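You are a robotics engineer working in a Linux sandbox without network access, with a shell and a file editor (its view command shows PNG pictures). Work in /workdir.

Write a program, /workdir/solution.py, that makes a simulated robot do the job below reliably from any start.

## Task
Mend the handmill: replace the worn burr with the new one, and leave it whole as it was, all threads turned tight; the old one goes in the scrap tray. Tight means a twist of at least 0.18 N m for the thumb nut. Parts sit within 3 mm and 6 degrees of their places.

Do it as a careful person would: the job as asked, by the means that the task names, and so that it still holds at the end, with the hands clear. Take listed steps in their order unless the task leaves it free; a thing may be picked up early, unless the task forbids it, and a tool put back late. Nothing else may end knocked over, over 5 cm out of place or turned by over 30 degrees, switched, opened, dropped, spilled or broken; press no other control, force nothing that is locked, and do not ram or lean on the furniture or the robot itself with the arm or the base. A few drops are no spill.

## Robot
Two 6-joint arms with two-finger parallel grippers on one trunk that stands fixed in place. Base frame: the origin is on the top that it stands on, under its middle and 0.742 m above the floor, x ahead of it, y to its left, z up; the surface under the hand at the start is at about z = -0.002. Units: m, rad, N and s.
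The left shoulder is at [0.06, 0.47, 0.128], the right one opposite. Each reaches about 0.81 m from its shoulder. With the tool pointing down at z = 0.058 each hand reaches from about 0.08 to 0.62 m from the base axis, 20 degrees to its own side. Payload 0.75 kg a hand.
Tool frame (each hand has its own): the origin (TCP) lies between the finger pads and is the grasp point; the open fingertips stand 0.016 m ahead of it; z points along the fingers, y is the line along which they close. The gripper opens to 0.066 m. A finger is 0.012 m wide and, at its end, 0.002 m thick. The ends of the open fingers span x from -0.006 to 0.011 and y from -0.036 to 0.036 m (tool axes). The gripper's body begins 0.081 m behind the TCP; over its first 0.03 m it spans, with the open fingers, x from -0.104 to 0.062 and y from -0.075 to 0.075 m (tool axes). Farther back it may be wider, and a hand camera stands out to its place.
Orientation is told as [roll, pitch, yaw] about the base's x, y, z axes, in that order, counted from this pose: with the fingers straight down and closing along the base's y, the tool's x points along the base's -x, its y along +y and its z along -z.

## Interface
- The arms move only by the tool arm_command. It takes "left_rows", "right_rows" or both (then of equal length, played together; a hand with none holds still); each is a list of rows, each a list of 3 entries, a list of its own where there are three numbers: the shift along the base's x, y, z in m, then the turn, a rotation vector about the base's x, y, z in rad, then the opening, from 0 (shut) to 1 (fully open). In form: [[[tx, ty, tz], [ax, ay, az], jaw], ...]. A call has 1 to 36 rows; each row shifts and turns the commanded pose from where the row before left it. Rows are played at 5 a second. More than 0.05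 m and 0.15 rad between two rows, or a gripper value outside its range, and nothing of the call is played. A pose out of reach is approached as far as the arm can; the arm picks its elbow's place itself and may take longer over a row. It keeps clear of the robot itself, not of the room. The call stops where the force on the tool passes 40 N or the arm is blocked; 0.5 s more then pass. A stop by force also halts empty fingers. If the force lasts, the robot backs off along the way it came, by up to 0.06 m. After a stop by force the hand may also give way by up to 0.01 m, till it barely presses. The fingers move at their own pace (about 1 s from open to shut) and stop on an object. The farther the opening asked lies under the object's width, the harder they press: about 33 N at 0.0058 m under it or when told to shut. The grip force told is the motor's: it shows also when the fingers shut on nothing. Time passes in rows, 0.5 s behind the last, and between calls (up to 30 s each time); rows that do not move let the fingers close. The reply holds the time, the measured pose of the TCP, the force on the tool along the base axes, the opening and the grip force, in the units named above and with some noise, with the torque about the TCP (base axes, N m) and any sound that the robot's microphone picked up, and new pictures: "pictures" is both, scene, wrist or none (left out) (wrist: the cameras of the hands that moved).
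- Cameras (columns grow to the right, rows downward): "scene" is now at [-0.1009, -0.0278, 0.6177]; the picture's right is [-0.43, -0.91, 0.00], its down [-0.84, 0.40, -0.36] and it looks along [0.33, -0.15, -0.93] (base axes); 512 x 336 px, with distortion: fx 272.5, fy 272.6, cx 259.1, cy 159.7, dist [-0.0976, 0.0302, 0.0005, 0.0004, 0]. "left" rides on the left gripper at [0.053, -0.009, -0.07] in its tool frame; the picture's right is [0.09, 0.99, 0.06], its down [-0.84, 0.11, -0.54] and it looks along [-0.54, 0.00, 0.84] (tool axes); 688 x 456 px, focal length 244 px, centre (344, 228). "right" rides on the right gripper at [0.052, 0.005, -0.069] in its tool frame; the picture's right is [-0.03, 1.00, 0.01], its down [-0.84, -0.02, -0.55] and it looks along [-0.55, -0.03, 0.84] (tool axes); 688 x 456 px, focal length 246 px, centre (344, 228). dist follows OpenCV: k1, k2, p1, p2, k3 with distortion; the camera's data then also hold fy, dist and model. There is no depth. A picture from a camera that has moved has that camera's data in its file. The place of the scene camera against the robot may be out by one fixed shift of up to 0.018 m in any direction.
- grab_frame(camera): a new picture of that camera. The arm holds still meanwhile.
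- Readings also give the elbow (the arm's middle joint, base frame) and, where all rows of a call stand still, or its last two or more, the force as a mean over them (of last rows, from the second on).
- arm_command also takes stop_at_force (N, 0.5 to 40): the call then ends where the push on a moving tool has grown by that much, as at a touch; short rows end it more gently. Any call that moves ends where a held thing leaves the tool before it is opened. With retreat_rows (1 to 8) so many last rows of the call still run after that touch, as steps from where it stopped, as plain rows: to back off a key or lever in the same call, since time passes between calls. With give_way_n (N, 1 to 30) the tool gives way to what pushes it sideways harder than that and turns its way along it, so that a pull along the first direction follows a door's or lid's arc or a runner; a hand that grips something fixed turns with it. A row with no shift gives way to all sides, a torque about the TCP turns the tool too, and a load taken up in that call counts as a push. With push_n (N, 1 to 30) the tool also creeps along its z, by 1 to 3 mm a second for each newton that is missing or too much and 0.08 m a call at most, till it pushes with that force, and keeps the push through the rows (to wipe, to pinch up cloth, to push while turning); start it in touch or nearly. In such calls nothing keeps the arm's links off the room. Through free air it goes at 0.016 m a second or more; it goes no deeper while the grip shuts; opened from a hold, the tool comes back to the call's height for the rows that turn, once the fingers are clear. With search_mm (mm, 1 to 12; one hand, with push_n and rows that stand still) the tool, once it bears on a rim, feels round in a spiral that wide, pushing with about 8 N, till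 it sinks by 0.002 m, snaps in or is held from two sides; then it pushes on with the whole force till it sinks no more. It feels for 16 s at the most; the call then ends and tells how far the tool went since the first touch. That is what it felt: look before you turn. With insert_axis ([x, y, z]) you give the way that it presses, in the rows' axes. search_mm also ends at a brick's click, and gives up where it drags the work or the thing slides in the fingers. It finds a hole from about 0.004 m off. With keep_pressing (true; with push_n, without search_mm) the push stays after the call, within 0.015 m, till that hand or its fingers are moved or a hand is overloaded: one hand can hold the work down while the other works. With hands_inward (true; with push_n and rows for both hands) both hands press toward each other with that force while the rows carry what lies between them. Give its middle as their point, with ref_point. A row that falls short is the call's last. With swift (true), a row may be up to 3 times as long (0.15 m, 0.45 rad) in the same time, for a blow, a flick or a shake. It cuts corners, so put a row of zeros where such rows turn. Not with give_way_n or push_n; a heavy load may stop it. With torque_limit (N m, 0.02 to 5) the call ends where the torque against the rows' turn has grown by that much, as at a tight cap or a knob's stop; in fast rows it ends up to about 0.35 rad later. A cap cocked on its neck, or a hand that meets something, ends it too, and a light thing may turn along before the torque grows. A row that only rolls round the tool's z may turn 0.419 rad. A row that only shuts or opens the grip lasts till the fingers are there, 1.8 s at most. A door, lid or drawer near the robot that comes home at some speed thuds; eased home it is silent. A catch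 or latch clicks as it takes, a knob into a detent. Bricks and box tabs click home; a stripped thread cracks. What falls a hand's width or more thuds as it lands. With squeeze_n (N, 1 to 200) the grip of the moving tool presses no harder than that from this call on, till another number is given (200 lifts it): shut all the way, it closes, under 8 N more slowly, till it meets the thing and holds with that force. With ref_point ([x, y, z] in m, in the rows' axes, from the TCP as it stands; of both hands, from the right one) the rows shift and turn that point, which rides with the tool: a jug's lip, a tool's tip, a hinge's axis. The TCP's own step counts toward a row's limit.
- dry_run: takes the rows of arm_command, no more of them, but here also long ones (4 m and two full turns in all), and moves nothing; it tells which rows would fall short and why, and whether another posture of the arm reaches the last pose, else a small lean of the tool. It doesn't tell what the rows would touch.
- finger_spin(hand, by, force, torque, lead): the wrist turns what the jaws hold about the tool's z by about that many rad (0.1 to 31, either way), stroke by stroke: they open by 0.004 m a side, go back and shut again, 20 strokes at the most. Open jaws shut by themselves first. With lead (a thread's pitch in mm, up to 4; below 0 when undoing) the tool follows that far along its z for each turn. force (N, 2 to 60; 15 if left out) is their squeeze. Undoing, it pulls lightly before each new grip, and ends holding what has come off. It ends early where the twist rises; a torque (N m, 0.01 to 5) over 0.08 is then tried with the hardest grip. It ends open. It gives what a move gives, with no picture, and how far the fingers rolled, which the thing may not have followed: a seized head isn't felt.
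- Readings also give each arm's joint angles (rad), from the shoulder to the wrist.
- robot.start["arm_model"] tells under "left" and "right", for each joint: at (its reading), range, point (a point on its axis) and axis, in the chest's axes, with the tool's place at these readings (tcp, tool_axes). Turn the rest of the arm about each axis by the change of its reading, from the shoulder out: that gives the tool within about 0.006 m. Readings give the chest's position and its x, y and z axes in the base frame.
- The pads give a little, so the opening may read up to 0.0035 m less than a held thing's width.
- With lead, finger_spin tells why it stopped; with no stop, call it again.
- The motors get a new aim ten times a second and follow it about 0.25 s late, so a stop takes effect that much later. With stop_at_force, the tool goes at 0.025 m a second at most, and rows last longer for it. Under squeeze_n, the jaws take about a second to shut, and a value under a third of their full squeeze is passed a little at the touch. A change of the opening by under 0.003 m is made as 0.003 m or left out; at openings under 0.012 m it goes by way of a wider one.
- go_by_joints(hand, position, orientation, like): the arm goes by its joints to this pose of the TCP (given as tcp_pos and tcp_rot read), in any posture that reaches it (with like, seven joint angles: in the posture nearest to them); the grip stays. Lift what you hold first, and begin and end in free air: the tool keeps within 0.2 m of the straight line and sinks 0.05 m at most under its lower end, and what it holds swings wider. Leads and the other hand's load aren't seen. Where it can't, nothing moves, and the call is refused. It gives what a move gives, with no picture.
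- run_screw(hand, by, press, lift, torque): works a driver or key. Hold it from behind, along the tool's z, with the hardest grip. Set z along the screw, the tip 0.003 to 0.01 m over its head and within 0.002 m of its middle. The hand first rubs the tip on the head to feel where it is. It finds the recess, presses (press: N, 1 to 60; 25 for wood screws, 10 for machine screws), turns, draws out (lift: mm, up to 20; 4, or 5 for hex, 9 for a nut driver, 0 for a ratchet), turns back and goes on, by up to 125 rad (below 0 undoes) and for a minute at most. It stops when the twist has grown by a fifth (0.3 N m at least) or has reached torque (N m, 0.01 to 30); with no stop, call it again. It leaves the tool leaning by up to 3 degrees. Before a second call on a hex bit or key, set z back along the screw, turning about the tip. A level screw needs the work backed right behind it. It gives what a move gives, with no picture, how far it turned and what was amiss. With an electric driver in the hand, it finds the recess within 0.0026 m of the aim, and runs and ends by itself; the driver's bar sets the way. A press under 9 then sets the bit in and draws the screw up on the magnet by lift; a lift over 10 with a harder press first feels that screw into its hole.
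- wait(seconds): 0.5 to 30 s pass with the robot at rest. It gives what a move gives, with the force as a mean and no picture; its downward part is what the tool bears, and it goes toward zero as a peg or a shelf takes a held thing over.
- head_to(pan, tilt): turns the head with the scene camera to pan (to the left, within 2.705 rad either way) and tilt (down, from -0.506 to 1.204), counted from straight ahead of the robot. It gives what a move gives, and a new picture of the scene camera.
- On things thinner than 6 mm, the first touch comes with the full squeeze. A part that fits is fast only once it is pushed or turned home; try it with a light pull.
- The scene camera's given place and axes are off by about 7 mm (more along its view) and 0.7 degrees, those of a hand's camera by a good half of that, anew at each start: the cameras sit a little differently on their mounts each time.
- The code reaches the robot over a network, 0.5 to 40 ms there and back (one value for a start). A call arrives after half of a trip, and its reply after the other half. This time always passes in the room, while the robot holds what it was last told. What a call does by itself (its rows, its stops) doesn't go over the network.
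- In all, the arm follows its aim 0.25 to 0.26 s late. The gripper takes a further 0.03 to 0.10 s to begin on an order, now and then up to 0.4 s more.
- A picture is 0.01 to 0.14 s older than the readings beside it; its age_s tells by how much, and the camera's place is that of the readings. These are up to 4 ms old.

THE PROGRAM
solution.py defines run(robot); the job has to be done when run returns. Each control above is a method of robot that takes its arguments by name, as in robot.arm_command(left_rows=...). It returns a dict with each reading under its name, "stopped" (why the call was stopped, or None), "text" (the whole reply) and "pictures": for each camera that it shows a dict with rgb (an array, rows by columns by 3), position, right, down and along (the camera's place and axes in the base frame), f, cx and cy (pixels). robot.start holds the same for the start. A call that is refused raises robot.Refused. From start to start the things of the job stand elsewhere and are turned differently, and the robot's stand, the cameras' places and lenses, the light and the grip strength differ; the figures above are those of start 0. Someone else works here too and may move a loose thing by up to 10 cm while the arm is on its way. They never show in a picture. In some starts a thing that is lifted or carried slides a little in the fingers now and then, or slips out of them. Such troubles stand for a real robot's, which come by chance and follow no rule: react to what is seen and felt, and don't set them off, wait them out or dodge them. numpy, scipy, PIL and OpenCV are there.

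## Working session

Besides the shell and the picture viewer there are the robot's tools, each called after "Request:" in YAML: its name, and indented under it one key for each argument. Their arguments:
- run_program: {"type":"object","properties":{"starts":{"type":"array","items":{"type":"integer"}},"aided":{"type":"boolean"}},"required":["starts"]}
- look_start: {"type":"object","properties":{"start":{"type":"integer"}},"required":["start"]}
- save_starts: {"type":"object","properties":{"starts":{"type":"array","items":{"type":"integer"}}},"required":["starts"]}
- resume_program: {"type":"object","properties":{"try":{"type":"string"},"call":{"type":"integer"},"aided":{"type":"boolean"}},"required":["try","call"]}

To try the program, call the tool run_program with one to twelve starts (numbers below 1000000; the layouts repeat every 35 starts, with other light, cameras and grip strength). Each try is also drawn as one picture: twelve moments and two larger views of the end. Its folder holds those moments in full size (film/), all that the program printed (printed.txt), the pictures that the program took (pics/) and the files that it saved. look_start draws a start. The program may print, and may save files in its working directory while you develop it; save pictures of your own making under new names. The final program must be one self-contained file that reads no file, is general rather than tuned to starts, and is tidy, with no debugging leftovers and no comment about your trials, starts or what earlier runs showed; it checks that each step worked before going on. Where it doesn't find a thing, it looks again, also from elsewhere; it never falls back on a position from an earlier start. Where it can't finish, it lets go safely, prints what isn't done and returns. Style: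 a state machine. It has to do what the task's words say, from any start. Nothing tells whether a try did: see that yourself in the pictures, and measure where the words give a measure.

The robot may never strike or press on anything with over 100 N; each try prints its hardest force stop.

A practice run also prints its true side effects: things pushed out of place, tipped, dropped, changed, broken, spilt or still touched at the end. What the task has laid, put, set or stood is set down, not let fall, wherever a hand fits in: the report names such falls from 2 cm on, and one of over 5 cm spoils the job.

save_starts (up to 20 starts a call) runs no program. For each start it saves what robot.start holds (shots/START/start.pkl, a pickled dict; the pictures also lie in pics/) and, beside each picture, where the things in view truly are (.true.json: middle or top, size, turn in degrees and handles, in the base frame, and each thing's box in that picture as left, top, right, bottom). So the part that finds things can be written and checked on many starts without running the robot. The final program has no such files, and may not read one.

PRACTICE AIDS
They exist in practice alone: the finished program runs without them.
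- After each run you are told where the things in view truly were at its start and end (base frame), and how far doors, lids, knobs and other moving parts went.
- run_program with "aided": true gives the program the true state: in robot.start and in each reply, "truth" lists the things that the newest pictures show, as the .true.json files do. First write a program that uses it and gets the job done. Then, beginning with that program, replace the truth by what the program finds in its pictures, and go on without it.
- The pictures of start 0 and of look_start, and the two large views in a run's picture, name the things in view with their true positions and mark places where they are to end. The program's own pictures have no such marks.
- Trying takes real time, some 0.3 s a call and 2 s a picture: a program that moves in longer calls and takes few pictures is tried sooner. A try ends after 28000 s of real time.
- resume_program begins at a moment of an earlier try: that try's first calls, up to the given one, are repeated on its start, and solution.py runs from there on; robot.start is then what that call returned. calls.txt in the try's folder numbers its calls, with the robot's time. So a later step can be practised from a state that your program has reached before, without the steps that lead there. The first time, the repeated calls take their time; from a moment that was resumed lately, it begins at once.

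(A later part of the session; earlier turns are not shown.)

```bash
cd /workdir && ls && wc -l src/*.py && cat src/f_job.py
```

```text
__pycache__
build.sh
crop.py
dev
ed.py
mend.py
o.py
pics
pr.py
r.sh
runs
shots
solution.py
src
start0
t.sh
tr.py
truth_all.txt
v.py
  261 src/a_geom.py
  109 src/b_parts.py
  256 src/c_view.py
  289 src/d_arm.py
  529 src/e_bench.py
  489 src/f_job.py
 1933 total
# ---------------------------------------------------------------------------- the job

ASPECTS = ((0, 0.3, 0.25), (0.6, 0.25, 0.21), (-0.6, 0.25, 0.21), (0, 0.7, 0.2), (0, 0.05, 0.2))
TIGHT = 0.18
CRANK_LEAD = 0.03
PITCH = 1.15 * MM / (2 * np.pi)
NUDGES = MM * np.array([(0, 0), (0, 0), (1.8, 0), (-1.8, 0), (0, 1.8), (0, -1.8),
                        (2.5, 2.5), (-2.5, -2.5), (2.5, -2.5), (-2.5, 2.5)])


class Job:
    """The state machine. Each state does one step, checks it, and returns the next state."""

    def __init__(self, robot):
        self.bench = bench = Bench(robot)
        self.pilots = {side: Pilot(bench, arm) for side, arm in bench.arms.items()}
        upper = [bench.nut, bench.crank, bench.hopper, bench.runner]
        self.moves = ([(part, ON_TABLE) for part in upper] + [(bench.worn, IN_TRAY)]
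                      + [(part, ON_MILL) for part in [bench.new] + upper[::-1]])
        self.part, self.goal = bench.new, None
        self.grip = None
        self.troubles = self.approaches = self.inspections = 0

    @property
    def pilot(self):
        return self.pilots[self.part.side]

    @property
    def arm(self):
        return self.pilot.arm

    def run(self):
        state = self.survey
        while state:
            try:
                state = state()
            except Trouble as trouble:
                print(f"Trouble: {trouble}.")
                self.troubles += 1
                if isinstance(trouble, Slipped):
                    self.bench.note(self.part, LOST, self.bench.pose(self.part))
                    self.arm.load = None
                state = self.recover if self.troubles < len(NUDGES) - 1 else self.give_up

    # States

    def survey(self):
        """Finds the mill, the tray and the new burr, and measures both arms against the mill."""
        bench = self.bench
        view = bench.spot_mill()
        spotted = bench.calibration.mill
        bench.map_table(view, spotted)
        for side in ("left", "right"):
            self.take_turn()
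            pilot, seen = self.pilots[side], 0
            for aspect in ASPECTS:
                pilot.face_mill(*aspect)
                seen += bench.first_look(pilot.arm)
            if seen < 3:
                raise Trouble(f"the {side} camera does not make out the mill")
        bench.map_table(view, spotted)
        self.take_turn()
        bench.map_table(bench.scene(), bench.calibration.mill)
        self.locate()
        return self.choose

    def choose(self):
        """Turns to the next move."""
        if not self.moves:
            return self.inspect
        self.part, self.goal = self.moves[0]
        self.troubles = self.approaches = 0
        self.take_turn(self.part.home)
        return self.seek if self.part is self.bench.crank and self.over_spindle() else self.approach

    def seek(self):
        """Looks for a part that may have moved: first on the mill, if it was there last."""
        bench, part = self.bench, self.part
        for aspect in ASPECTS[:3] if self.over_spindle(0.2) and self.height() > part.seat - 15 else ():
            self.pilot.face_mill(*aspect)
            if bench.find_on_spindle(part, self.look()):
                if part is bench.crank:
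                    bench.runner.pose = turn(z=heading(part.pose))
                return self.approach
        self.locate()
        return self.approach

    def approach(self):
        """Brings the open fingers over the part and sees that it is still there."""
        bench, part = self.bench, self.part
        self.approaches += 1
        if self.approaches > 14:
            return self.give_up
        self.choose_grip()
        self.arm.open(part.hold.opening)
        self.pilot.travel(self.at_grip(self.hover()))
        view = self.look()
        if not (bench.measure(part, view, 0.008) or part.place == ON_TABLE and bench.measure(part, view, 0.024)):
            if not part.landmark:
                bench.note(part, LOST, bench.pose(part))
            raise Trouble(f"the {part.name} is not where it was")
        if part in (bench.nut, bench.new) and part.fell and part.place == ON_TABLE and part.tipped in (0, np.pi):
            pose = bench.turned_over(part, view)
            if pose is not None:
                part.pose, part.tipped = pose, np.pi - part.tipped
                return self.approach
        return self.take

    def take(self):
        """Closes the fingers on the part."""
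        bench, arm, part = self.bench, self.arm, self.part
        arm.settle(self.at_grip(self.hover() - 0.012), 2 * MM, 4 * MM)
        arm.glide(self.at_grip(0.008))
        if not bench.measure(part, self.look()):
            raise Trouble(f"the {part.name} is not between the fingers")
        if part is bench.nut and part.place == ON_MILL:
            return self.screw_down if self.goal == ON_MILL else self.unscrew
        if part.hold.tips[2] < 0 and part.place != ON_MILL:
            arm.touch_down(self.at_grip(0.009))
        else:
            arm.settle(self.at_grip())
        self.squeeze()
        self.hold()
        return self.align if part is bench.crank and bench.nut.place == ON_MILL else self.lift

    def unscrew(self):
        """Undoes the nut stroke by stroke, until it follows a light pull."""
        bench, arm, nut = self.bench, self.arm, self.part
        angle = self.stroke(undoing=True)[1]
        for count in range(int(90 / angle)):
            self.regrip_nut(look=count % 3 == 2)
            arm.screw(bench.calibration.mill, angle, angle * PITCH)
            nut.pose = shift(z=angle * PITCH) @ nut.pose
            low = arm.pose()
            arm.glide(shift(z=0.011) @ low, learn=False)
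            if arm.pose()[2, 3] > low[2, 3] + 0.005:
                bench.note(nut, ON_MILL, arm.pose() @ inverse(self.grip))
                self.hold()
                return self.lift
            arm.glide(low, learn=False)
            arm.open(nut.hold.opening)
            arm.roll(angle)
        raise Trouble("the thumb nut does not come off")

    def lift(self):
        """Draws the part straight up, off the spindle if it is on it."""
        rise = 0.04
        if self.over_spindle():
            rise = (SPINDLE_TOP + 20 - self.height()) * self.bench.unit
        goal = shift(z=rise) @ self.arm.pose()
        self.arm.glide(goal, learn=False)
        if self.arm.pose()[2, 3] < goal[2, 3] - 0.008 - 0.15 * rise:
            self.arm.glide(self.arm.pose(), learn=False)
            raise Trouble(f"the {self.part.name} does not come up")
        self.arm.settle(goal, 6 * MM, 6 * MM)
        self.see_load()
        if self.part.astray or self.goal == ON_TABLE:
            return self.park
        return self.scrap if self.goal == IN_TRAY else self.mount

    def park(self):
        """Sets the part down on a bare place of the table, more upright if it had tipped over."""
        view = self.bench.scene()
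        view.blockers = self.bench.solids()
        self.set_down(self.pilot.plan_parking(self.part, TableMap(view, self.bench.level)))
        return self.release

    def scrap(self):
        """Sets the worn burr down in the middle of the tray."""
        middle = shift(*self.locate_tray()[:2, 3], self.bench.level + 0.004)
        tools = [middle @ way @ inverse(self.part.pose) for way in circle(24)]
        self.set_down(self.pilot.easiest(tools) @ self.part.pose)
        return self.release

    def mount(self):
        """Threads the part on the spindle and feels it down to its seat."""
        bench, arm, part = self.bench, self.arm, self.part
        way = self.pilot.seating(part, inverse(part.pose), bench.columns())[1]
        if part is bench.nut:
            way = turn(z=heading(self.stroke(undoing=False)[0] @ part.pose))
        if part is bench.crank:
            way = turn(z=wrap(heading(bench.runner.pose), np.pi / 2))

        def tool(height, nudge=(0, 0)):
            return shift(*nudge) @ bench.on_spindle(height) @ way @ inverse(part.pose)

        self.pilot.travel(tool(SPINDLE_TOP + 20))
        for gate in part.gates:
            for nudge in NUDGES:
                arm.settle(tool(gate + 10), 1.5 * MM, 3 * MM)
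                self.see_load()
                arm.settle(tool(gate + 4, nudge), 0.8 * MM, 3 * MM)
                if part is bench.nut:
                    arm.glide(tool(gate - 7, NUDGES[self.troubles]), 0.003, learn=False)
                    return self.start_thread
                arm.glide(tool(gate - 12, nudge), 0.003, learn=False)
                if self.height() > gate - 5:
                    arm.wiggle(tool(gate - 12, nudge))
                if self.height() < gate - 4.5:
                    break
                arm.glide(shift(z=0.008) @ arm.pose(), learn=False)
            else:
                raise Trouble(f"the {part.name} does not go on")
        if self.height() > part.seat + 1.5:
            arm.wiggle(tool(part.seat - 5))
        return self.align if part is bench.crank else self.release

    def align(self):
        """Turns the crank to point the way it did, less what the nut will drag it along."""
        for _ in range(3):
            askew = heading(inverse(self.bench.calibration.mill) @ self.bench.pose(self.part)) - CRANK_LEAD
            if abs(askew) > 0.01:
                self.arm.screw(self.bench.calibration.mill, -askew, step=0.05)
        return self.release

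    def start_thread(self):
        """Gives the nut its first turn, and pulls lightly to feel that the thread has taken."""
        arm, angle = self.arm, self.stroke(undoing=False)[1]
        arm.screw(self.bench.calibration.mill, -angle, -angle * PITCH, torque_limit=0.2)
        low, height = arm.pose(), self.height()
        arm.glide(shift(z=0.011) @ low, learn=False)
        if arm.pose()[2, 3] > low[2, 3] + 0.005:
            raise Trouble("the thumb nut has not caught its thread")
        arm.glide(low, learn=False)
        arm.open(self.part.hold.opening)
        self.bench.note(self.part, ON_MILL, self.bench.on_spindle(height))
        arm.roll(-angle)
        return self.screw_down

    def screw_down(self):
        """Runs the nut down stroke by stroke until it bears on the crank."""
        arm, nut = self.arm, self.part
        self.grip, angle = self.stroke(undoing=False)
        for count in range(int(90 / angle)):
            self.regrip_nut(look=count % 3 == 0)
            start = arm.joints()[5]
            bears = arm.screw(self.bench.calibration.mill, -angle, -angle * PITCH, torque_limit=0.1)
            turned = start - arm.joints()[5]
            nut.pose = shift(z=-turned * PITCH) @ nut.pose
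            arm.open(nut.hold.opening)
            arm.roll(-turned)
            if bears and self.height() < nut.seat + 3:
                return self.tighten
        raise Trouble("the thumb nut does not come to bear")

    def tighten(self):
        """Turns the nut on in small steps until its twist is well over what is asked."""
        def twist():
            self.arm.screw(self.bench.calibration.mill, -0.025)
            return self.arm.twist()

        friction = np.median([twist() for _ in range(7)])
        self.regrip_nut(look=True)
        twists, most = [0, 0], 0
        while most < 1.75 * TIGHT and len(twists) < 38:
            twists.append(twist() - friction)
            most = max(most, np.mean(twists[-3:]))
        if most < 1.35 * TIGHT:
            raise Trouble("the thumb nut is not tight yet")
        print(f"The thumb nut took a twist of {most:.2f} N m.")
        return self.release

    def release(self):
        """Lets go of the part and lifts the fingers over it."""
        arm, part = self.arm, self.part
        arm.glide(arm.pose(), learn=False)
        self.bench.note(part, LOST if part.astray else self.goal, self.bench.pose(part))
        if part.astray:
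            self.back_off()
            return self.seek
        arm.open(part.hold.opening)
        arm.glide(shift(z=self.hover()) @ arm.pose())
        return self.check

    def check(self):
        """Sees that the part stays where it belongs."""
        bench, part = self.bench, self.part
        if not bench.measure(part, self.look(), 0.008):
            bench.note(part, LOST, bench.pose(part))
            raise Trouble(f"the {part.name} did not stay where it was put")
        if part.place == ON_MILL and not self.seated(part):
            raise Trouble(f"the {part.name} is not on its seat")
        if part.place == IN_TRAY and apart(self.locate_tray(), part.pose) > 0.028:
            raise Trouble(f"the {part.name} is not in the scrap tray")
        self.moves.pop(0)
        return self.choose

    def inspect(self):
        """Looks the whole mill over. The crank may have turned along with the nut."""
        bench = self.bench
        self.part, self.moves = bench.crank, [(bench.crank, ON_MILL), (bench.nut, ON_MILL)]
        self.seek()
        if self.seated(bench.crank):
            self.moves = []
            return self.finish
        self.inspections += 1
        return self.approach if self.inspections < 3 else self.finish

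    def recover(self):
        """Gets the hand clear and takes the move up again."""
        if self.goal is None:
            return self.survey
        if self.arm.load:
            return self.lift
        self.back_off()
        return self.seek if self.part.place == LOST else self.approach

    def give_up(self):
        """Sets down what the hand holds, and lets go."""
        self.goal = ON_TABLE
        with suppress(Trouble):
            if self.arm.load:
                self.lift()
                self.park()
                self.release()
        with suppress(Trouble):
            if self.arm.load:
                self.arm.touch_down(self.arm.pose(), 0.3)
        with suppress(Trouble):
            self.back_off()
        return self.finish

    def finish(self):
        """Draws both hands back and tells how things stand."""
        for pilot in self.pilots.values():
            with suppress(Trouble):
                pilot.rest()
        for part, goal in self.moves:
            print(f"Not done: putting the {part.name} {goal}; it is {part.place}.")
        if not self.moves:
            print("The handmill is mended.")

    # Steps that the states share

    def take_turn(self, side=None):
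        """Gives the part to the hand on that side, and draws back any other."""
        self.part.side = side or self.part.side
        for pilot in self.pilots.values():
            if pilot.arm.side != side:
                pilot.rest()

    def choose_grip(self):
        """The usual grip if that will do; else any, of either hand, that can set the part down anew."""
        part = self.part
        if part is self.bench.nut and part.place == ON_MILL:
            self.grip = self.stroke(undoing=self.goal != ON_MILL)[0]
            return
        choices = [] if part.tipped else [(part.home, part.holds[:1])]
        if part.place != ON_MILL:
            choices += [(side, part.holds[1:]) for side in sorted(self.pilots, key=lambda side: side != part.home)]
        for side, holds in choices:
            _, grip, hold = min(((*self.pilots[side].plan_grip(part, hold), hold) for hold in holds),
                                key=lambda plan: plan[0])
            if grip is not None:
                self.grip, part.hold = grip, hold
                return self.take_turn(side)
        raise Trouble(f"there is no way to grip the {part.name}")

    def back_off(self):
        self.arm.open(self.part.hold.opening)
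        with suppress(Trouble):
            self.arm.glide(self.arm.pose() @ shift(z=-0.03), learn=False)

    def look(self):
        """A view from the hand, set right by the mill unless the refitted hopper covers that."""
        bench = self.bench
        view = bench.hand_view(self.arm)
        if self.over_spindle() and (bench.hopper.landmark or bench.hopper.place != ON_MILL):
            bench.sight_mill(self.arm, view, bench.calibration.mill)
        return view

    def guesses(self):
        """Places to look for the part: where it was, what has changed or resembles it, and round the mill."""
        bench, part = self.bench, self.part
        if self.goal and self.height() < 60:
            yield bench.middle(part)[:2]
        if self.goal:
            self.take_turn()
            view = bench.scene()
            view.blockers = bench.solids(part)
            yield from islice(TableMap(view, bench.level + 0.01).changes(bench.table), 3)
        for head in HEAD_POSES if self.goal is None else ():
            self.take_turn()
            for fit in bench.candidates(part, bench.scene(head), (0.2, 0), (0.24, 0.42))[:2]:
                yield fit.pose[:2, 3]
        for way in circle(5):
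            yield apply(bench.calibration.mill @ way, [0, 0.12, 0])[:2]
        yield from np.array([(0.1, 0.27), (0.28, 0.3), (0.1, -0.27), (0.33, -0.3)])

    def locate(self):
        """Looks for the part on the table, with the hand that is nearer to each place."""
        bench, part = self.bench, self.part
        for guess in self.guesses():
            self.take_turn(min(self.pilots, key=lambda side: norm(self.pilots[side].chain.points[0, :2] - guess)
                               - 0.1 * (side == part.home)))
            with suppress(Trouble):
                self.pilot.face_table(*guess)
                if bench.find_on_table(part, bench.hand_view(self.arm), guess):
                    return
        raise Trouble(f"the {part.name} is not to be seen")

    def locate_tray(self):
        """Looks at the tray from the hand: where it was last, else where the scene camera finds it."""
        bench = self.bench
        for head in (None, *HEAD_POSES):
            if bench.find_tray(bench.scene(head)) if head else bench.tray is not None:
                self.pilot.face_table(*bench.tray[:2, 3])
                if bench.find_tray(bench.hand_view(self.arm)):
                    return bench.tray
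        raise Trouble("the scrap tray is not to be seen")

    def hover(self):
        """The rise from the grip that takes the fingertips well over the part."""
        pose = self.bench.pose(self.part)
        tips = apply(pose @ self.grip, FINGERTIPS)
        return 0.02 + max(top - tips[2] for x, y, radius, top in self.bench.footprint(self.part, pose)
                          if norm(tips[:2] - [x, y]) < radius + 0.025)

    def at_grip(self, rise=0.0):
        """The tool's pose so far over its grip: straight over it, or drawn back if the part is astray."""
        pose = self.bench.pose(self.part)
        tool = pose @ self.grip
        if self.part.astray:
            return tool @ shift(z=-rise)
        return frame((upright(pose) @ self.grip)[:3, :3], tool[:3, 3] + [0, 0, rise])

    def height(self):
        """The height of the part's foot, in the mill's mm."""
        return (self.bench.pose(self.part)[2, 3] - self.bench.level) / self.bench.unit

    def over_spindle(self, within=0.025):
        return apart(self.bench.pose(self.part), self.bench.calibration.mill) < within

    def seated(self, part):
        bench = self.bench
        askew = wrap(heading(part.pose), 2 * np.pi / part.ways) if part in (bench.new, bench.crank) else 0
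        clamped = part is bench.crank and bench.nut.place == ON_MILL
        off, droop = (3.6 * MM, 0.17) if part is bench.crank else (2.8 * MM, 0.07)
        return abs(askew) < 0.085 and (clamped or norm(part.pose[:3, 3]) < off and lean(part.pose) < droop)

    def squeeze(self):
        self.arm.shut()
        slack = self.part.hold.width * self.bench.unit - self.arm.gap()
        if not -1.5 * MM < slack < 4.5 * MM or self.arm.gap() < 0.3 * MM:
            raise Trouble(f"the fingers missed the {self.part.name}")

    def hold(self):
        """Notes the part as held, in the middle between the pads."""
        part = self.part
        self.bench.note(part, IN_HAND, self.bench.pose(part))
        part.pose = shift(y=-(part.pose @ self.grip)[1, 3]) @ part.pose
        part.landmark, self.arm.load = False, part

    def see_load(self):
        """Measures how the part sits in the fingers."""
        view = self.look()
        if not self.bench.measure(self.part, view):
            self.bench.measure(self.part, view, 0.015)

    def set_down(self, pose):
        """Lowers the part at a pose until what is under it holds the hand back."""
        arm, part = self.arm, self.part
        self.pilot.travel(shift(z=0.03) @ pose @ inverse(part.pose))
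        self.see_load()
        arm.touch_down(shift(z=0.01) @ pose @ inverse(part.pose))

    def stroke(self, undoing):
        """The grip on the nut from which the wrist has the longest free turn, and that turn."""
        bench, pilot = self.bench, self.pilot
        seat, columns = bench.on_spindle(bench.nut.seat), bench.columns(bench.nut, bench.crank)
        angles = pilot.chain.bearing(seat[:3, 3]) - heading(seat) + span(2.8, 0.1)
        grips = [pilot.grip(bench.nut.hold, turn(z=angle)) for angle in angles]
        barred = [-1, *np.flatnonzero([pilot.strain(seat @ grip, columns) == np.inf for grip in grips]), len(grips)]
        first, last = max(zip(np.add(barred, 1), np.subtract(barred[1:], 1)), key=lambda run: run[1] - run[0])
        if last - first < 10:
            raise Trouble("there is no room to turn the thumb nut")
        return grips[first if undoing else last], angles[last] - angles[first]

    def regrip_nut(self, look):
        nut = self.part
        if look:
            self.bench.measure(nut, self.look())
        nut.pose = shift(z=np.clip(nut.pose[2, 3], 0, (SPINDLE_TOP - nut.seat) * self.bench.unit))
        self.arm.settle(self.at_grip())
        self.squeeze()


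def run(robot):
    Job(robot).run()
```

```bash
cd /workdir && cat src/e_bench.py
```

```text
# ---------------------------------------------------------------------------- the bench

Column = namedtuple("Column", "x y radius top")
POLE = Column(0, 0, 0.026, 0.7)
SHOULDERS = np.array([[0.06, 0.47], [0.06, -0.47]])
HEAD_POSES = ((0.0, 1.12), (-0.6, 1.15), (0.6, 1.15))
SURE = 0.5


class Bench:
    """What is known of the things on the table, and the looks that keep it up to date."""

    def __init__(self, robot):
        self.link, self.calibration = Link(robot), Calibration()
        self.arms = {side: Arm(self.link, side, self.calibration) for side in ("left", "right")}
        self.parts = make_parts()
        self.nut, self.crank, self.hopper, self.runner, self.worn, self.new = self.parts
        self.table = self.tray = None
        self.bystanders = []
        self.scene_error = frame()

    @property
    def unit(self):
        return self.calibration.unit

    @property
    def level(self):
        return self.calibration.mill[2, 3]

    def on_spindle(self, height):
        return self.calibration.mill @ shift(z=height * self.unit)

    def holder(self, part):
        if part.place == ON_MILL:
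            return self.on_spindle(part.seat)
        return self.arms[part.side].pose() if part.place == IN_HAND else frame()

    def pose(self, part):
        return self.holder(part) @ part.pose

    def middle(self, part):
        x, _, top = part.bulk[-1]
        return apply(self.pose(part), np.array([x, 0, top]) * self.unit / 2)

    def note(self, part, place, pose):
        part.place, part.fell = place, part.fell or place == LOST
        part.pose = inverse(self.holder(part)) @ pose

    def body(self, part):
        return Body(part.pieces, self.unit)

    def mill_body(self, parts=()):
        return Body(MILL_BASE + [(piece, at + [0, 0, part.seat]) for part in parts for piece, at in part.pieces],
                    self.unit)

    def others(self, *parts):
        return [part for part in self.parts if part.place != LOST and part not in parts]

    def solids(self, *without, mill=True):
        """All that may block a camera's sight, as (body, pose) pairs."""
        return ([(self.body(part), self.pose(part)) for part in self.others(*without)]
                + [(fingers(arm.gap()), arm.pose()) for arm in self.arms.values()]
                + [(self.mill_body(), self.calibration.mill)] * mill)

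    def resting(self, part, axes):
        """The pose in which a part, turned like that, lies on a floor with its middle over the origin."""
        points = apply(axes, self.body(part).edges(np.zeros(3))[0])
        low, high = points.min(0), points.max(0)
        return shift(*-(low + high)[:2] / 2, -low[2]) @ axes if lean(axes) > 0.01 else frame()

    def footprint(self, part, pose):
        """A part as upright columns."""
        slope = np.sin(lean(pose))
        return [Column(*middle[:2], radius, middle[2] + slope * radius)
                for x, radius, top in np.array(part.bulk) * self.unit
                for middle in apply(pose, [(x, 0, top), (x, 0, top / 2), (x, 0, 0)][:3 if lean(pose) > 0.2 else 1])]

    def columns(self, *without):
        """All that a hand has to keep clear of, but for the robot's pole."""
        def column(pose, x, y, radius, top):
            x, y, top = apply(pose, np.array([x, y, top]) * self.unit)
            return Column(x, y, radius * self.unit, top)

        mill = self.calibration.mill
        found = [Column(0, 0, 0.058, 0.07),
                 column(mill, 0, 0, 4, SPINDLE_TOP), column(mill, 0, 0, 58, 65), column(mill, 0, 0, 72, 9)]
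        for x, y in SHOULDERS:
            found += [Column(x, y, 0.07, 0.2), Column(x, y, 0.115, 0.07)]
        for x, y in product((1, -1), repeat=2):
            found += [column(mill, 40 * x, 40 * y, 25, 64), column(mill, 55 * x, 48 * y, 26, 9)]
        for part in self.others(*without):
            found += self.footprint(part, self.pose(part)) if part.place != IN_HAND else []
        if self.tray is not None:
            found += [Column(*apply(self.tray, [0.029 * i, 0.024 * j, 0])[:2], 0.002, self.level + 0.022)
                      for i, j in product(range(-2, 3), repeat=2) if 2 in (abs(i), abs(j))]
        return np.array(found + self.bystanders)

    # The scene camera

    def scene(self, head=HEAD_POSES[0]):
        picture = self.link.call("head_to", pan=head[0], tilt=head[1])["pictures"]["scene"]
        return View(picture, self.scene_error @ camera_pose(picture))

    def spot_mill(self):
        """Finds the mill roughly, and returns the view that shows it."""
        for head in HEAD_POSES:
            view = self.scene(head)
            fit = view.search(self.mill_body(self.others()), np.array([0.22, 0, 0]), (0.2, 0.36), 1)[0]
            if fit.quality > 0.38:
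                self.calibration.start_at(upright(fit.pose))
                return view
        raise Trouble("the mill is not to be seen")

    def map_table(self, view, spotted):
        """Sets the scene camera right by the mill, and notes the tray and what else stands there."""
        body, mill = self.mill_body(self.others()), self.calibration.mill
        rough = shift(*spotted[:3, 3]) @ turn(z=heading(mill))
        sight = (rough - view.pose)[:3, 3]
        poses = np.concatenate([variations(shift(*sight * share) @ rough, view.pose, 0, 0, 0, *[span(0.006, 0.002)] * 2, 0)
                                for share in span(0.12, 0.01)])
        seen = view.fit(body, rough, rough, [0.015] * 3 + [0.03] * 3, poses).pose
        error = shift(*(mill - seen)[:3, 3])
        self.scene_error, view.pose, view.blockers = error @ self.scene_error, error @ view.pose, self.solids()
        self.table = table = TableMap(view, self.level + 0.01)
        strange = table.seen & ~table.bare & ~table.near(mill, 0.115)
        if self.find_tray(view):
            strange &= ~table.near(self.tray, 0.09)
        depths = table.depth(table.without_specks(strange, 0.036))
        self.bystanders = []
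        for (x, y, _), depth in zip(table.points[::4, ::4].reshape(-1, 3), depths[::4, ::4].flat):
            if depth:
                flat = x < 0.06 or norm(SHOULDERS - [x, y], axis=1).min() < 0.19
                top = 0.012 if flat else min(0.15 + 1.4 * depth, 0.29)
                self.bystanders.append(Column(x, y, 0.004, self.level + top))

    def find_tray(self, view):
        view.blockers = self.solids()
        pose = TableMap(view, self.level + 0.018).tray()
        if pose is not None:
            self.tray = pose
        return pose is not None

    def candidates(self, part, view, middle, half, rests=(0,)):
        """Fits of a part that may lie anywhere in a field on the table, best first."""
        view.blockers = self.solids(part)
        middle = np.array([*middle, self.level])
        return ranked(fit for rest in rests
                      for fit in view.search(self.body(part), middle, half, part.ways, self.resting(part, turn(x=rest)))
                      if fit.quality > 0.35 and self.could_be(part, view, fit.pose))

    def could_be(self, part, view, pose):
        """Nothing else is known to be at that pose, and of the burrs only the worn one is rusty."""
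        middle = apply(pose, [0, 0, part.bulk[0][2] * self.unit / 2])
        taken = ([POLE, *(column._replace(radius=0.012) for column in self.bystanders if column.top > 0.1)]
                 + [Column(*self.pose(other)[:2, 3], 0.02, 0) for other in self.others(part)])
        red, green, _ = np.median(view.colours(apply(pose, ring(19, 12)[:, :3] * self.unit)), axis=0)
        return (all(norm(middle[:2] - [x, y]) > radius for x, y, radius, _ in taken)
                and (part.pieces is not BURR or (red > 1.35 * green) == (part is self.worn)))

    def turned_over(self, part, view):
        """The pose of a flat-lying nut or new burr that has its other face up than was thought, else None."""
        pose, nudges = self.pose(part), span(0.0075, 0.00125)
        other = pose @ shift(z=part.bulk[0][2] * self.unit) @ turn(x=np.pi)
        if part is self.new:
            return other if self.toothed(view, pose) == (lean(pose) > 1) else None
        fits = [view.fit(self.body(part), near, near, [0.02] * 3 + [0.005] * 3,
                         variations(near, near, 0, 0, 0, nudges, nudges, nudges)) for near in (pose, other)]
        return fits[1].pose if fits[1].quality > fits[0].quality - 0.13 * pose[2, 2] else None

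    def toothed(self, view, pose):
        """Whether ridges run outward on the upper face of a burr."""
        rows = np.vstack([ring(radius, 12.4 * (lean(pose) < 1)) for radius in (16, 18, 20, 22)]) * self.unit
        pixels, ahead = (view.project(apply(pose, rows[:, :3] + step * rows[:, 3:])) for step in (0, 1))
        trust = view.match(pixels, (ahead - pixels) / norm(ahead - pixels, axis=1)[:, None], 3)[1]
        return np.mean(trust > 0.4) > 0.15

    # The cameras on the hands

    def hand_view(self, arm):
        picture = self.link.picture(arm.side)
        if arm.camera is None:
            arm.place_camera(picture)
        if arm.camera is None:
            raise Trouble(f"the {arm.side} camera does not show its fingers")
        return View(picture, arm.pose() @ arm.camera)

    def sight_mill(self, arm, view, near):
        """Corrects the arm's readings, if the view shows the mill near that pose."""
        landmarks = [part for part in self.parts if part.landmark]
        view.blockers = self.solids(*landmarks, mill=False)
        poses = variations(near, view.pose, 0, 0, 0, *[span(0.005, 0.00125)] * 3)
        fit = view.fit(self.mill_body(landmarks), near, shift(*arm.pose()[:3, 3]), [0.015] * 3 + [0.003] * 3, poses)
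        if fit.quality > SURE:
            self.calibration.add(arm, inverse(fit.pose) @ view.pose, fit.weight)
            view.pose = arm.pose() @ arm.camera
        return fit.quality > SURE

    def first_look(self, arm):
        """Seeks the whole mill widely: first its hopper, then the rest about that."""
        view = self.hand_view(arm)
        view.blockers = self.solids(*self.parts, mill=False)
        near, aside = self.pose(self.hopper), span(0.045, 0.002)
        hopper = view.fit(self.body(self.hopper), near, near, [0.04] * 3 + [0.03] * 3,
                          variations(near, view.pose, 0, 0, 0, aside, aside, span(0.045, 0.005)), tries=5)
        if hopper.pose is None:
            return False
        rim, tilts = upright(hopper.pose @ shift(z=HOPPER_TOP * self.unit)), span(0.12, 0.015)
        fits = []
        for quarter in range(4):
            near = rim @ turn(z=quarter * np.pi / 2) @ shift(z=-(self.hopper.seat + HOPPER_TOP) * self.unit)
            fits.append(view.fit(self.mill_body(self.others()), near, rim, [0.1] * 3 + [0.01] * 3,
                                 variations(near, rim, tilts, tilts, span(0.18, 0.03), 0, 0, 0)))
        seen = ranked(fits)[0].pose
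        if not self.calibration.sightings:
            quarters = round(heading(inverse(self.calibration.mill) @ seen) / (np.pi / 2))
            self.calibration.start_at(self.calibration.mill @ turn(z=quarters * np.pi / 2))
        return abs(heading(inverse(self.calibration.mill) @ seen)) < 0.5 and self.sight_mill(arm, view, seen)

    def find_on_spindle(self, part, view):
        """Seeks a part on or just over its seat, turned any way. True if it is there."""
        view.blockers = self.solids(part)
        body, seat = self.body(part), self.on_spindle(part.seat)
        poses = ranked(view.best(body, seat @ turn(z=yaw) @ turn(y=droop), 0, 0, span(0.2, 0.02), 0, 0, span(0.013, MM))
                       for yaw in span(np.pi / part.ways + 0.2, 0.4) for droop in (0, 0.05, 0.1))
        fit = ranked(view.refine(body, pose, pose, seat, [0.03, 0.03, 0.1, 0.0003, 0.0003, 0.003])
                     for pose, _, _ in poses[:4])[0]
        there = fit.quality > SURE and fit.pose[2, 3] > seat[2, 3] - 0.007
        if there:
            self.note(part, ON_MILL, fit.pose)
        return there

    def find_on_table(self, part, view, middle):
        """Seeks a part that rests in any way near a place on the table. True if it is there."""
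        best = NO_FIT
        for half, rests in (0.12, part.rests[:1]), (0, part.rests[1:]), (0.06, part.rests[1:]):
            if best.quality < 0.75:
                best = ranked([best, *self.candidates(part, view, middle, (half, half), rests)])[0]
        if best is NO_FIT or best.quality < SURE + 0.1 * abs(best.pose[2, 2]):
            return False
        part.tipped = min(part.rests, key=lambda rest: abs(rest - lean(best.pose)))
        self.note(part, ON_TABLE, best.pose)
        return True

    def measure(self, part, view, reach=0.005):
        """Brings a part's pose up to date. True if the view shows it within that reach."""
        view.blockers = self.solids(part)
        near, shifts, tilts = self.pose(part), span(reach, max(0.00125, reach / 12)), span(30 * reach, 0.03)
        if part.place == IN_HAND:
            pivot = self.holder(part) @ shift(0.003, 0, 0.01) @ turn(y=np.arctan2(part.pose[0, 2], part.pose[2, 2]))
            spread = [0.015, 0.06, 0.06, 0.003, 0.0007, 0.003]
            poses = variations(near, pivot, 0, tilts, 0, shifts, 0, shifts)
        elif part.tipped:
            pivot, spread = shift(*self.middle(part)), [0.05] * 3 + [0.005, 0.005, 0.003]
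            poses = variations(near, pivot, 0, 0, span(0.04, 0.04), shifts, shifts, shifts)
        else:
            loose = part is self.crank and part.place == ON_MILL
            pivot = near = upright(near)
            aside = 0.001 if part is self.nut and part.place == ON_MILL else 0.005
            spread = [0.015, 0.1 if loose else 0.015, 0.1, aside, aside, 0.003]
            poses = variations(near, pivot, 0, tilts if loose else 0, span(0.04, 0.04), shifts, shifts, shifts)
        fit = view.fit(self.body(part), near, pivot, spread, poses)
        if fit.quality > 0.45:
            self.note(part, part.place, fit.pose)
        return fit.quality > 0.45


# ---------------------------------------------------------------------------- planning

FINGERTIPS = np.array([0.0035, 0, 0.0154])
Righting = namedtuple("Righting", "strain rest next_grips")


def hand_balls(gap=Arm.FULL_GAP):
    """The hand as balls: x, y, z in the tool's frame, and radius."""
    paired = np.array([[0.004, gap / 2, 0.008, 0.005], [0.002, gap / 2 + 0.011, -0.03, 0.014],
                       [0, 0.055, -0.09, 0.025]])
    return np.vstack([paired, paired * [1, -1, 1, 1], [0.058, 0, -0.085, 0.028], [-0.078, 0, -0.118, 0.028],
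                      [0, 0, -0.14, 0.045], [0, 0, -0.2, 0.045]])


def clearances(tool, balls, columns):
    """How far each ball that rides on the tool is from the nearest of some upright columns."""
    middles = apply(tool, balls[:, :3])[:, None]
    x, y, radius, top = np.array(columns).T
    aside, above = np.hypot(middles[..., 0] - x, middles[..., 1] - y) - radius, middles[..., 2] - top
    distance = np.where(np.minimum(aside, above) > 0, np.hypot(aside, above), np.maximum(aside, above))
    return distance.min(1) - balls[:, 3]


def circle(count):
    return [turn(z=2 * np.pi * index / count) for index in range(count)]


def vantage(target, tilt, distance):
    """The tool pose from which the camera, facing along the target's x, sees it below the fingers."""
    seen_at = np.array([0.052, 0, -0.07]) + distance * np.array([-0.4, 0, 0.92])
    return target @ turn(y=-tilt) @ frame(DOWN) @ shift(*-seen_at)


class Pilot:
    """Chooses poses that suit an arm, and takes it there clear of everything."""

    def __init__(self, bench, arm):
        self.bench, self.arm, self.chain = bench, arm, arm.chain

    def strain(self, tool, columns, lift=0.04, gap=Arm.FULL_GAP):
        """How awkward a tool pose is from which the arm must also rise; infinite if impossible."""
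        balls = hand_balls(gap)
        tips = balls[:, 2] > 0
        room = np.min([clearances(tool, balls, columns), clearances(tool, balls, [POLE]) - 0.018,
                       apply(tool, balls[:, :3])[:, 2] - balls[:, 3] - self.bench.level + (balls[:, 2] > -0.05)], axis=0)
        q = self.arm.posture(tool) if np.all(room > -0.006 * tips) else None
        if not self.chain.allows(q, 0.03) or self.arm.posture(shift(z=lift) @ tool, q) is None:
            return np.inf
        folded = 0.16 - norm((apply(tool, [0, 0, -0.2]) - self.chain.points[0])[:2])
        return norm([q[3] / 0.7, q[5] / 2.5, *np.maximum(0.03 - room, 0) / 0.012, max(folded, 0) / 0.025,
                     max(0.2 - self.chain.slack(q), 0) / 0.05, min(room.min(), 0) / MM]) ** 2

    def easiest(self, *choices):
        """The easiest tool pose of several lists, of which the earlier are preferred."""
        columns = self.bench.columns()
        strain, tool = min(((self.strain(tool, columns, 0.02) + 3 * rank, tool)
                            for rank, tools in enumerate(choices) for tool in tools), key=lambda pair: pair[0])
        if strain == np.inf:
            raise Trouble(f"the {self.arm.side} hand has no room there")
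        return tool

    def face_mill(self, swing, tilt, distance):
        """Goes to look at the mill, from about that far round as seen from the shoulder."""
        middle = shift(*self.bench.on_spindle(140)[:3, 3])
        bearing = self.chain.bearing(middle[:3, 3])
        self.travel(self.easiest(*([vantage(middle @ turn(z=bearing + swing + side * aside), tilt + more, distance)
                                    for side in (1, -1) for more in (0, aside / 2)] for aside in (0, 0.3, 0.6, 0.9))))

    def face_table(self, x, y):
        """Goes to look down at a place on the table, past what the hand holds."""
        target = shift(x, y, self.bench.level + 0.01)
        beyond, distances = (0.07, (0.25, 0.32)) if self.arm.load else (0.0, (0.2, 0.25, 0.32))
        self.travel(self.easiest(*([vantage(target @ way @ shift(x=beyond), 0.1, distance) for way in circle(12)]
                                   for distance in distances)))

    def grip(self, hold, side, tilt=None):
        """The tool's pose, in a part's frame, to grip it from one side."""
        line, tips = (shift(*np.array(place) * self.bench.unit) for place in ((hold.x, 0, 0), hold.tips))
        tilt = hold.tilts[0] if tilt is None else tilt
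        return line @ side @ tips @ turn(y=-tilt) @ frame(DOWN) @ shift(*-FINGERTIPS)

    def seating(self, part, grip, columns):
        """The strain of putting the part on the mill with a grip, and the best way round for it."""
        seat, lift = self.bench.on_spindle(part.seat), (SPINDLE_TOP + 25 - part.seat) * self.bench.unit
        ways = circle(part.ways)
        strains = [self.strain(seat @ way @ grip, columns, lift, part.holds[0].opening)
                   + (index > 0 and part is not self.bench.new) for index, way in enumerate(ways)]
        return min(strains), ways[np.argmin(strains)]

    def righting(self, part, grip):
        """How a grip lets a stray part be laid down: on its next rest toward upright, or so nearly
        that it settles there. Failing that as it lay, but handy for a better grip, which is told too."""
        side = turn(z=np.arctan2(-grip[0, 1], grip[1, 1]))
        forward, _, up = (inverse(side) @ grip)[:3, 2]
        tilt, way, goal = np.arctan2(forward, -up), np.sign(forward), np.pi / 2 * (abs(part.tipped) > 2)
        if not part.tipped:
            return Righting(50 * (abs(tilt) - 0.6) ** 2 * (self.arm.side != part.home), frame(), [])
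        for short in 0, 0.1, 0.2, 0.3:
            rest = self.bench.resting(part, turn(y=way * (goal + short)) @ inverse(side))
            body = hand_balls()[hand_balls()[:, 2] < -0.05]
            if abs(tilt) < goal + short + 0.95 and np.all(apply(rest @ grip, body[:, :3])[:, 2] > body[:, 3] + 0.006):
                return Righting(30 * short, rest, [self.grip(part.holds[1], side, way * (goal - 0.7))] if goal else [])
        return Righting(100, self.bench.resting(part, turn(y=way * abs(part.tipped)) @ inverse(side)),
                        [self.grip(part.holds[1], side, way * (abs(part.tipped) - 0.7))])

    def plan_grip(self, part, hold):
        """The strain of the easiest grip of a kind, both where the part is and where it goes next, and that grip."""
        columns, pose, gap = self.bench.columns(part), self.bench.pose(part), hold.opening
        pose, usual = pose if part.tipped else upright(pose), hold is part.holds[0]
        lift = (SPINDLE_TOP + 25 - part.seat) * self.bench.unit if part.place == ON_MILL else 0.04
        floor = apply(pose, self.bench.body(part).edges(np.zeros(3))[0])[:, 2].min()
        least, best = np.inf, None
        for side, tilt in product(circle(hold.sides), hold.tilts):
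            tool = pose @ self.grip(hold, side, tilt)
            askew = abs(tool[2, 1]) * gap / 2
            tips = apply(tool, FINGERTIPS)[2] - askew - 0.005 * abs(tool[2, 0])
            sunk = 0 if usual else max(floor + MM - tips, 0)
            tool = shift(z=sunk) @ tool
            grip = inverse(pose) @ tool
            strain = (askew / 0.0025) ** 2 + (sunk / 0.003) ** 2
            strain += self.strain(tool, columns, lift, gap) if strain < min(least, 25) else np.inf
            if strain < least and usual:
                strain += 2 * self.seating(part, grip, columns)[0]
            elif strain < least:
                strain += self.righting(part, grip).strain + self.strain(tool @ shift(z=-0.05), columns, 0.08, gap) / 2
            if strain < least:
                least, best = strain, grip
        return least, best

    def plan_parking(self, part, table):
        """A pose on the bare table for the part in the hand that leaves room for the larger ones to come."""
        bench, grip = self.bench, inverse(part.pose)
        points, depths = table.points[::2, ::2], table.depth(table.bare)[::2, ::2]
        depths = np.minimum(depths, points[..., 0] + 0.025)
        for later in bench.hopper, bench.runner, bench.crank:
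            if later.place == ON_MILL and later.home == part.side and bench.worn.place == ON_MILL:
                pose = self.best_place(later, frame(), self.grip(later.hold, frame()), [], points, depths)
                for x, y, radius, _ in bench.footprint(later, pose):
                    depths = np.minimum(depths, norm(points[..., :2] - [x, y], axis=2) - radius)
        _, rest, next_grips = self.righting(part, grip)
        if part is bench.crank and part.astray and part.side == part.home and lean(rest) < 0.5:
            usual = [self.grip(part.holds[0], side) for side in circle(2)]
            next_grips = [grip for grip in usual if self.seating(part, grip, bench.columns())[0] < np.inf]
        return self.best_place(part, rest, grip, next_grips, points, depths)

    def remoteness(self, part, places):
        """How ill each place suits a part: far from the hands that need it, or in the way of the burrs."""
        bench, mill = self.bench, self.bench.calibration.mill
        shoulders = [bench.arms[side].chain.points[0, :2] for side in {self.arm.side, part.home}]
        reach = 0.42 if self.arm.side == part.home else 0.58
        costs = ((norm(places - (mill[:2, 3] + np.mean(shoulders, axis=0)) / 2, axis=2) / 0.2) ** 2
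                 + sum((np.maximum(norm(places - shoulder, axis=2) - reach, 0) / 0.025) ** 2 for shoulder in shoulders)
                 + (np.maximum(0.12 - places[..., 0], 0) / 0.06) ** 2)
        if self.arm.side == part.home == bench.new.home:
            for pose in mill, bench.pose(bench.new), frame(), mill if bench.tray is None else bench.tray:
                costs += (np.maximum(0.19 - norm(places - pose[:2, 3], axis=2), 0) / 0.025) ** 2
        return np.where(abs(places[..., 1]) > 0.37, np.inf, costs)

    def stretch(self, point, columns):
        """The strain of reaching out to a point on the table."""
        place = shift(*point + [0, 0, 0.02]) @ turn(z=self.chain.bearing(point))
        return min(self.strain(place @ turn(y=-tilt) @ frame(DOWN), columns, 0.1) for tilt in (0.35, 0.7))

    def best_place(self, part, rest, grip, next_grips, points, depths):
        """The pose for a part that best suits its grip and one of the next, on a grid of points each
        so far from all else."""
        def misfit(margin):
            return np.where(margin < 0.01, np.inf, np.maximum((0.032 - margin) / 0.008, (margin - 0.032) / 0.04) ** 2)

        bench, places = self.bench, points[..., :2]
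        columns, costs, owner = bench.columns(), self.remoteness(part, places), Pilot(bench, bench.arms[part.home])
        hopes = costs + misfit(np.minimum(depths - bench.footprint(part, frame())[0].radius, 0.032))
        best, least = None, 80
        for index in zip(*np.unravel_index(np.argsort(hopes, axis=None), hopes.shape)):
            if hopes[index] > least - 0.5:
                break
            if owner.arm is not self.arm:
                costs[index] += owner.stretch(points[index], columns)
            for way in circle(18):
                pose = shift(*points[index]) @ way @ rest
                margin = min(depths[abs(places[:, 0, 0] - x).argmin(), abs(places[0, :, 1] - y).argmin()] - radius
                             for x, y, radius, _ in bench.footprint(part, pose))
                cost = costs[index] + misfit(margin)
                if cost < least:
                    cost += self.strain(pose @ grip, columns, 0.1, part.hold.opening)
                if cost < least and next_grips:
                    cost += min(30, *(self.strain(pose @ one, columns, 0.1, part.hold.opening) for one in next_grips))
                if cost < least:
                    best, least = pose, cost
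        if best is None:
            raise Trouble(f"there is no room to set the {part.name} down")
        return best

    def sweep(self, start, end, balls):
        """An eased path between two postures that swings out round the robot's pole."""
        whole = np.array([self.chain.forward(q)[1] @ (end - start) for q in np.linspace(start, end, 5)])
        count = int(max(norm(whole[:, 3:], axis=1).max() / 0.02, norm(whole[:, :3], axis=1).max() / 0.075)) + 3
        path = start + np.sin(np.linspace(0, np.pi / 2, count))[:, None] ** 2 * (end - start)

        def room(q):
            return clearances(self.chain.forward(q)[0], balls, [POLE]).min()

        least = min(0.045, room(start), room(end)) - MM
        for q in path:
            while room(q) < least:
                q[0] -= 0.005
        return path

    def balls(self):
        part = self.arm.load
        if part is None:
            return hand_balls(self.arm.gap())
        points = apply(part.pose, self.bench.body(part).edges(np.array([0.1, 0, -1]))[0][::7])
        return np.vstack([hand_balls(self.arm.gap()), np.c_[points, np.zeros(len(points))]])

    def raised(self, tool, q, height):
        """A pose and posture brought up toward a height: straight, or about the shoulder of a stretched arm."""
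        choices = [shift(z=height - tool[2, 3]) @ tool]
        shoulder = shift(*self.chain.points[1]) @ turn(z=self.chain.bearing(tool[:3, 3]))
        if apart(tool, shoulder) > 0.48:
            choices.append(shoulder @ turn(y=-0.03) @ inverse(shoulder) @ tool)
        for pose in choices if height > tool[2, 3] else ():
            posture = self.arm.posture(pose, q)
            if posture is not None:
                return pose, posture
        return tool, q

    def travel(self, goal):
        """Goes up as far as needed, across, and down to the goal."""
        arm, columns, balls = self.arm, self.bench.columns(), self.balls()
        start = arm.pose()
        ends, postures = [start, goal], [arm.joints(), arm.posture(goal)]
        if postures[1] is None:
            raise Trouble(f"the {arm.side} arm cannot reach there")
        best, most = None, 0.002
        for height in np.arange(min(start[2, 3], goal[2, 3]), 0.4, 0.015):
            ends, postures = zip(*[self.raised(end, q, height) for end, q in zip(ends, postures)])
            path = self.sweep(*postures, balls)
            errors = np.linspace(*[arm.calibration.error(arm.stance(q)) for q in postures], len(path))
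            room = min(clearances(moved(self.chain.forward(q)[0], error), balls, columns).min()
                       for q, error in zip(path, errors))
            if room > most + MM:
                best, most = (*ends, path), room
            if room > 0.025:
                break
        if best is None:
            raise Trouble(f"the {arm.side} arm finds no clear way")
        first, last, path = best
        if first is not start:
            arm.glide(first, 0.015)
        arm.drive(path)
        if last is not goal:
            cramped = norm(goal[:2, 3] - self.chain.points[0, :2]) < 0.18
            arm.glide(goal, 0.005 if cramped else 0.015)

    def rest(self):
        """Draws the hand up beside its shoulder, out of the other's way and the camera's."""
        x, y, _ = self.chain.points[0]
        goal = shift(x, y, 0.35) @ turn(z=-0.5 * np.sign(y)) @ shift(x=0.19) @ frame(DOWN)
        if norm(offset(goal, self.arm.pose())[3:]) > 0.04:
            self.travel(goal)
```

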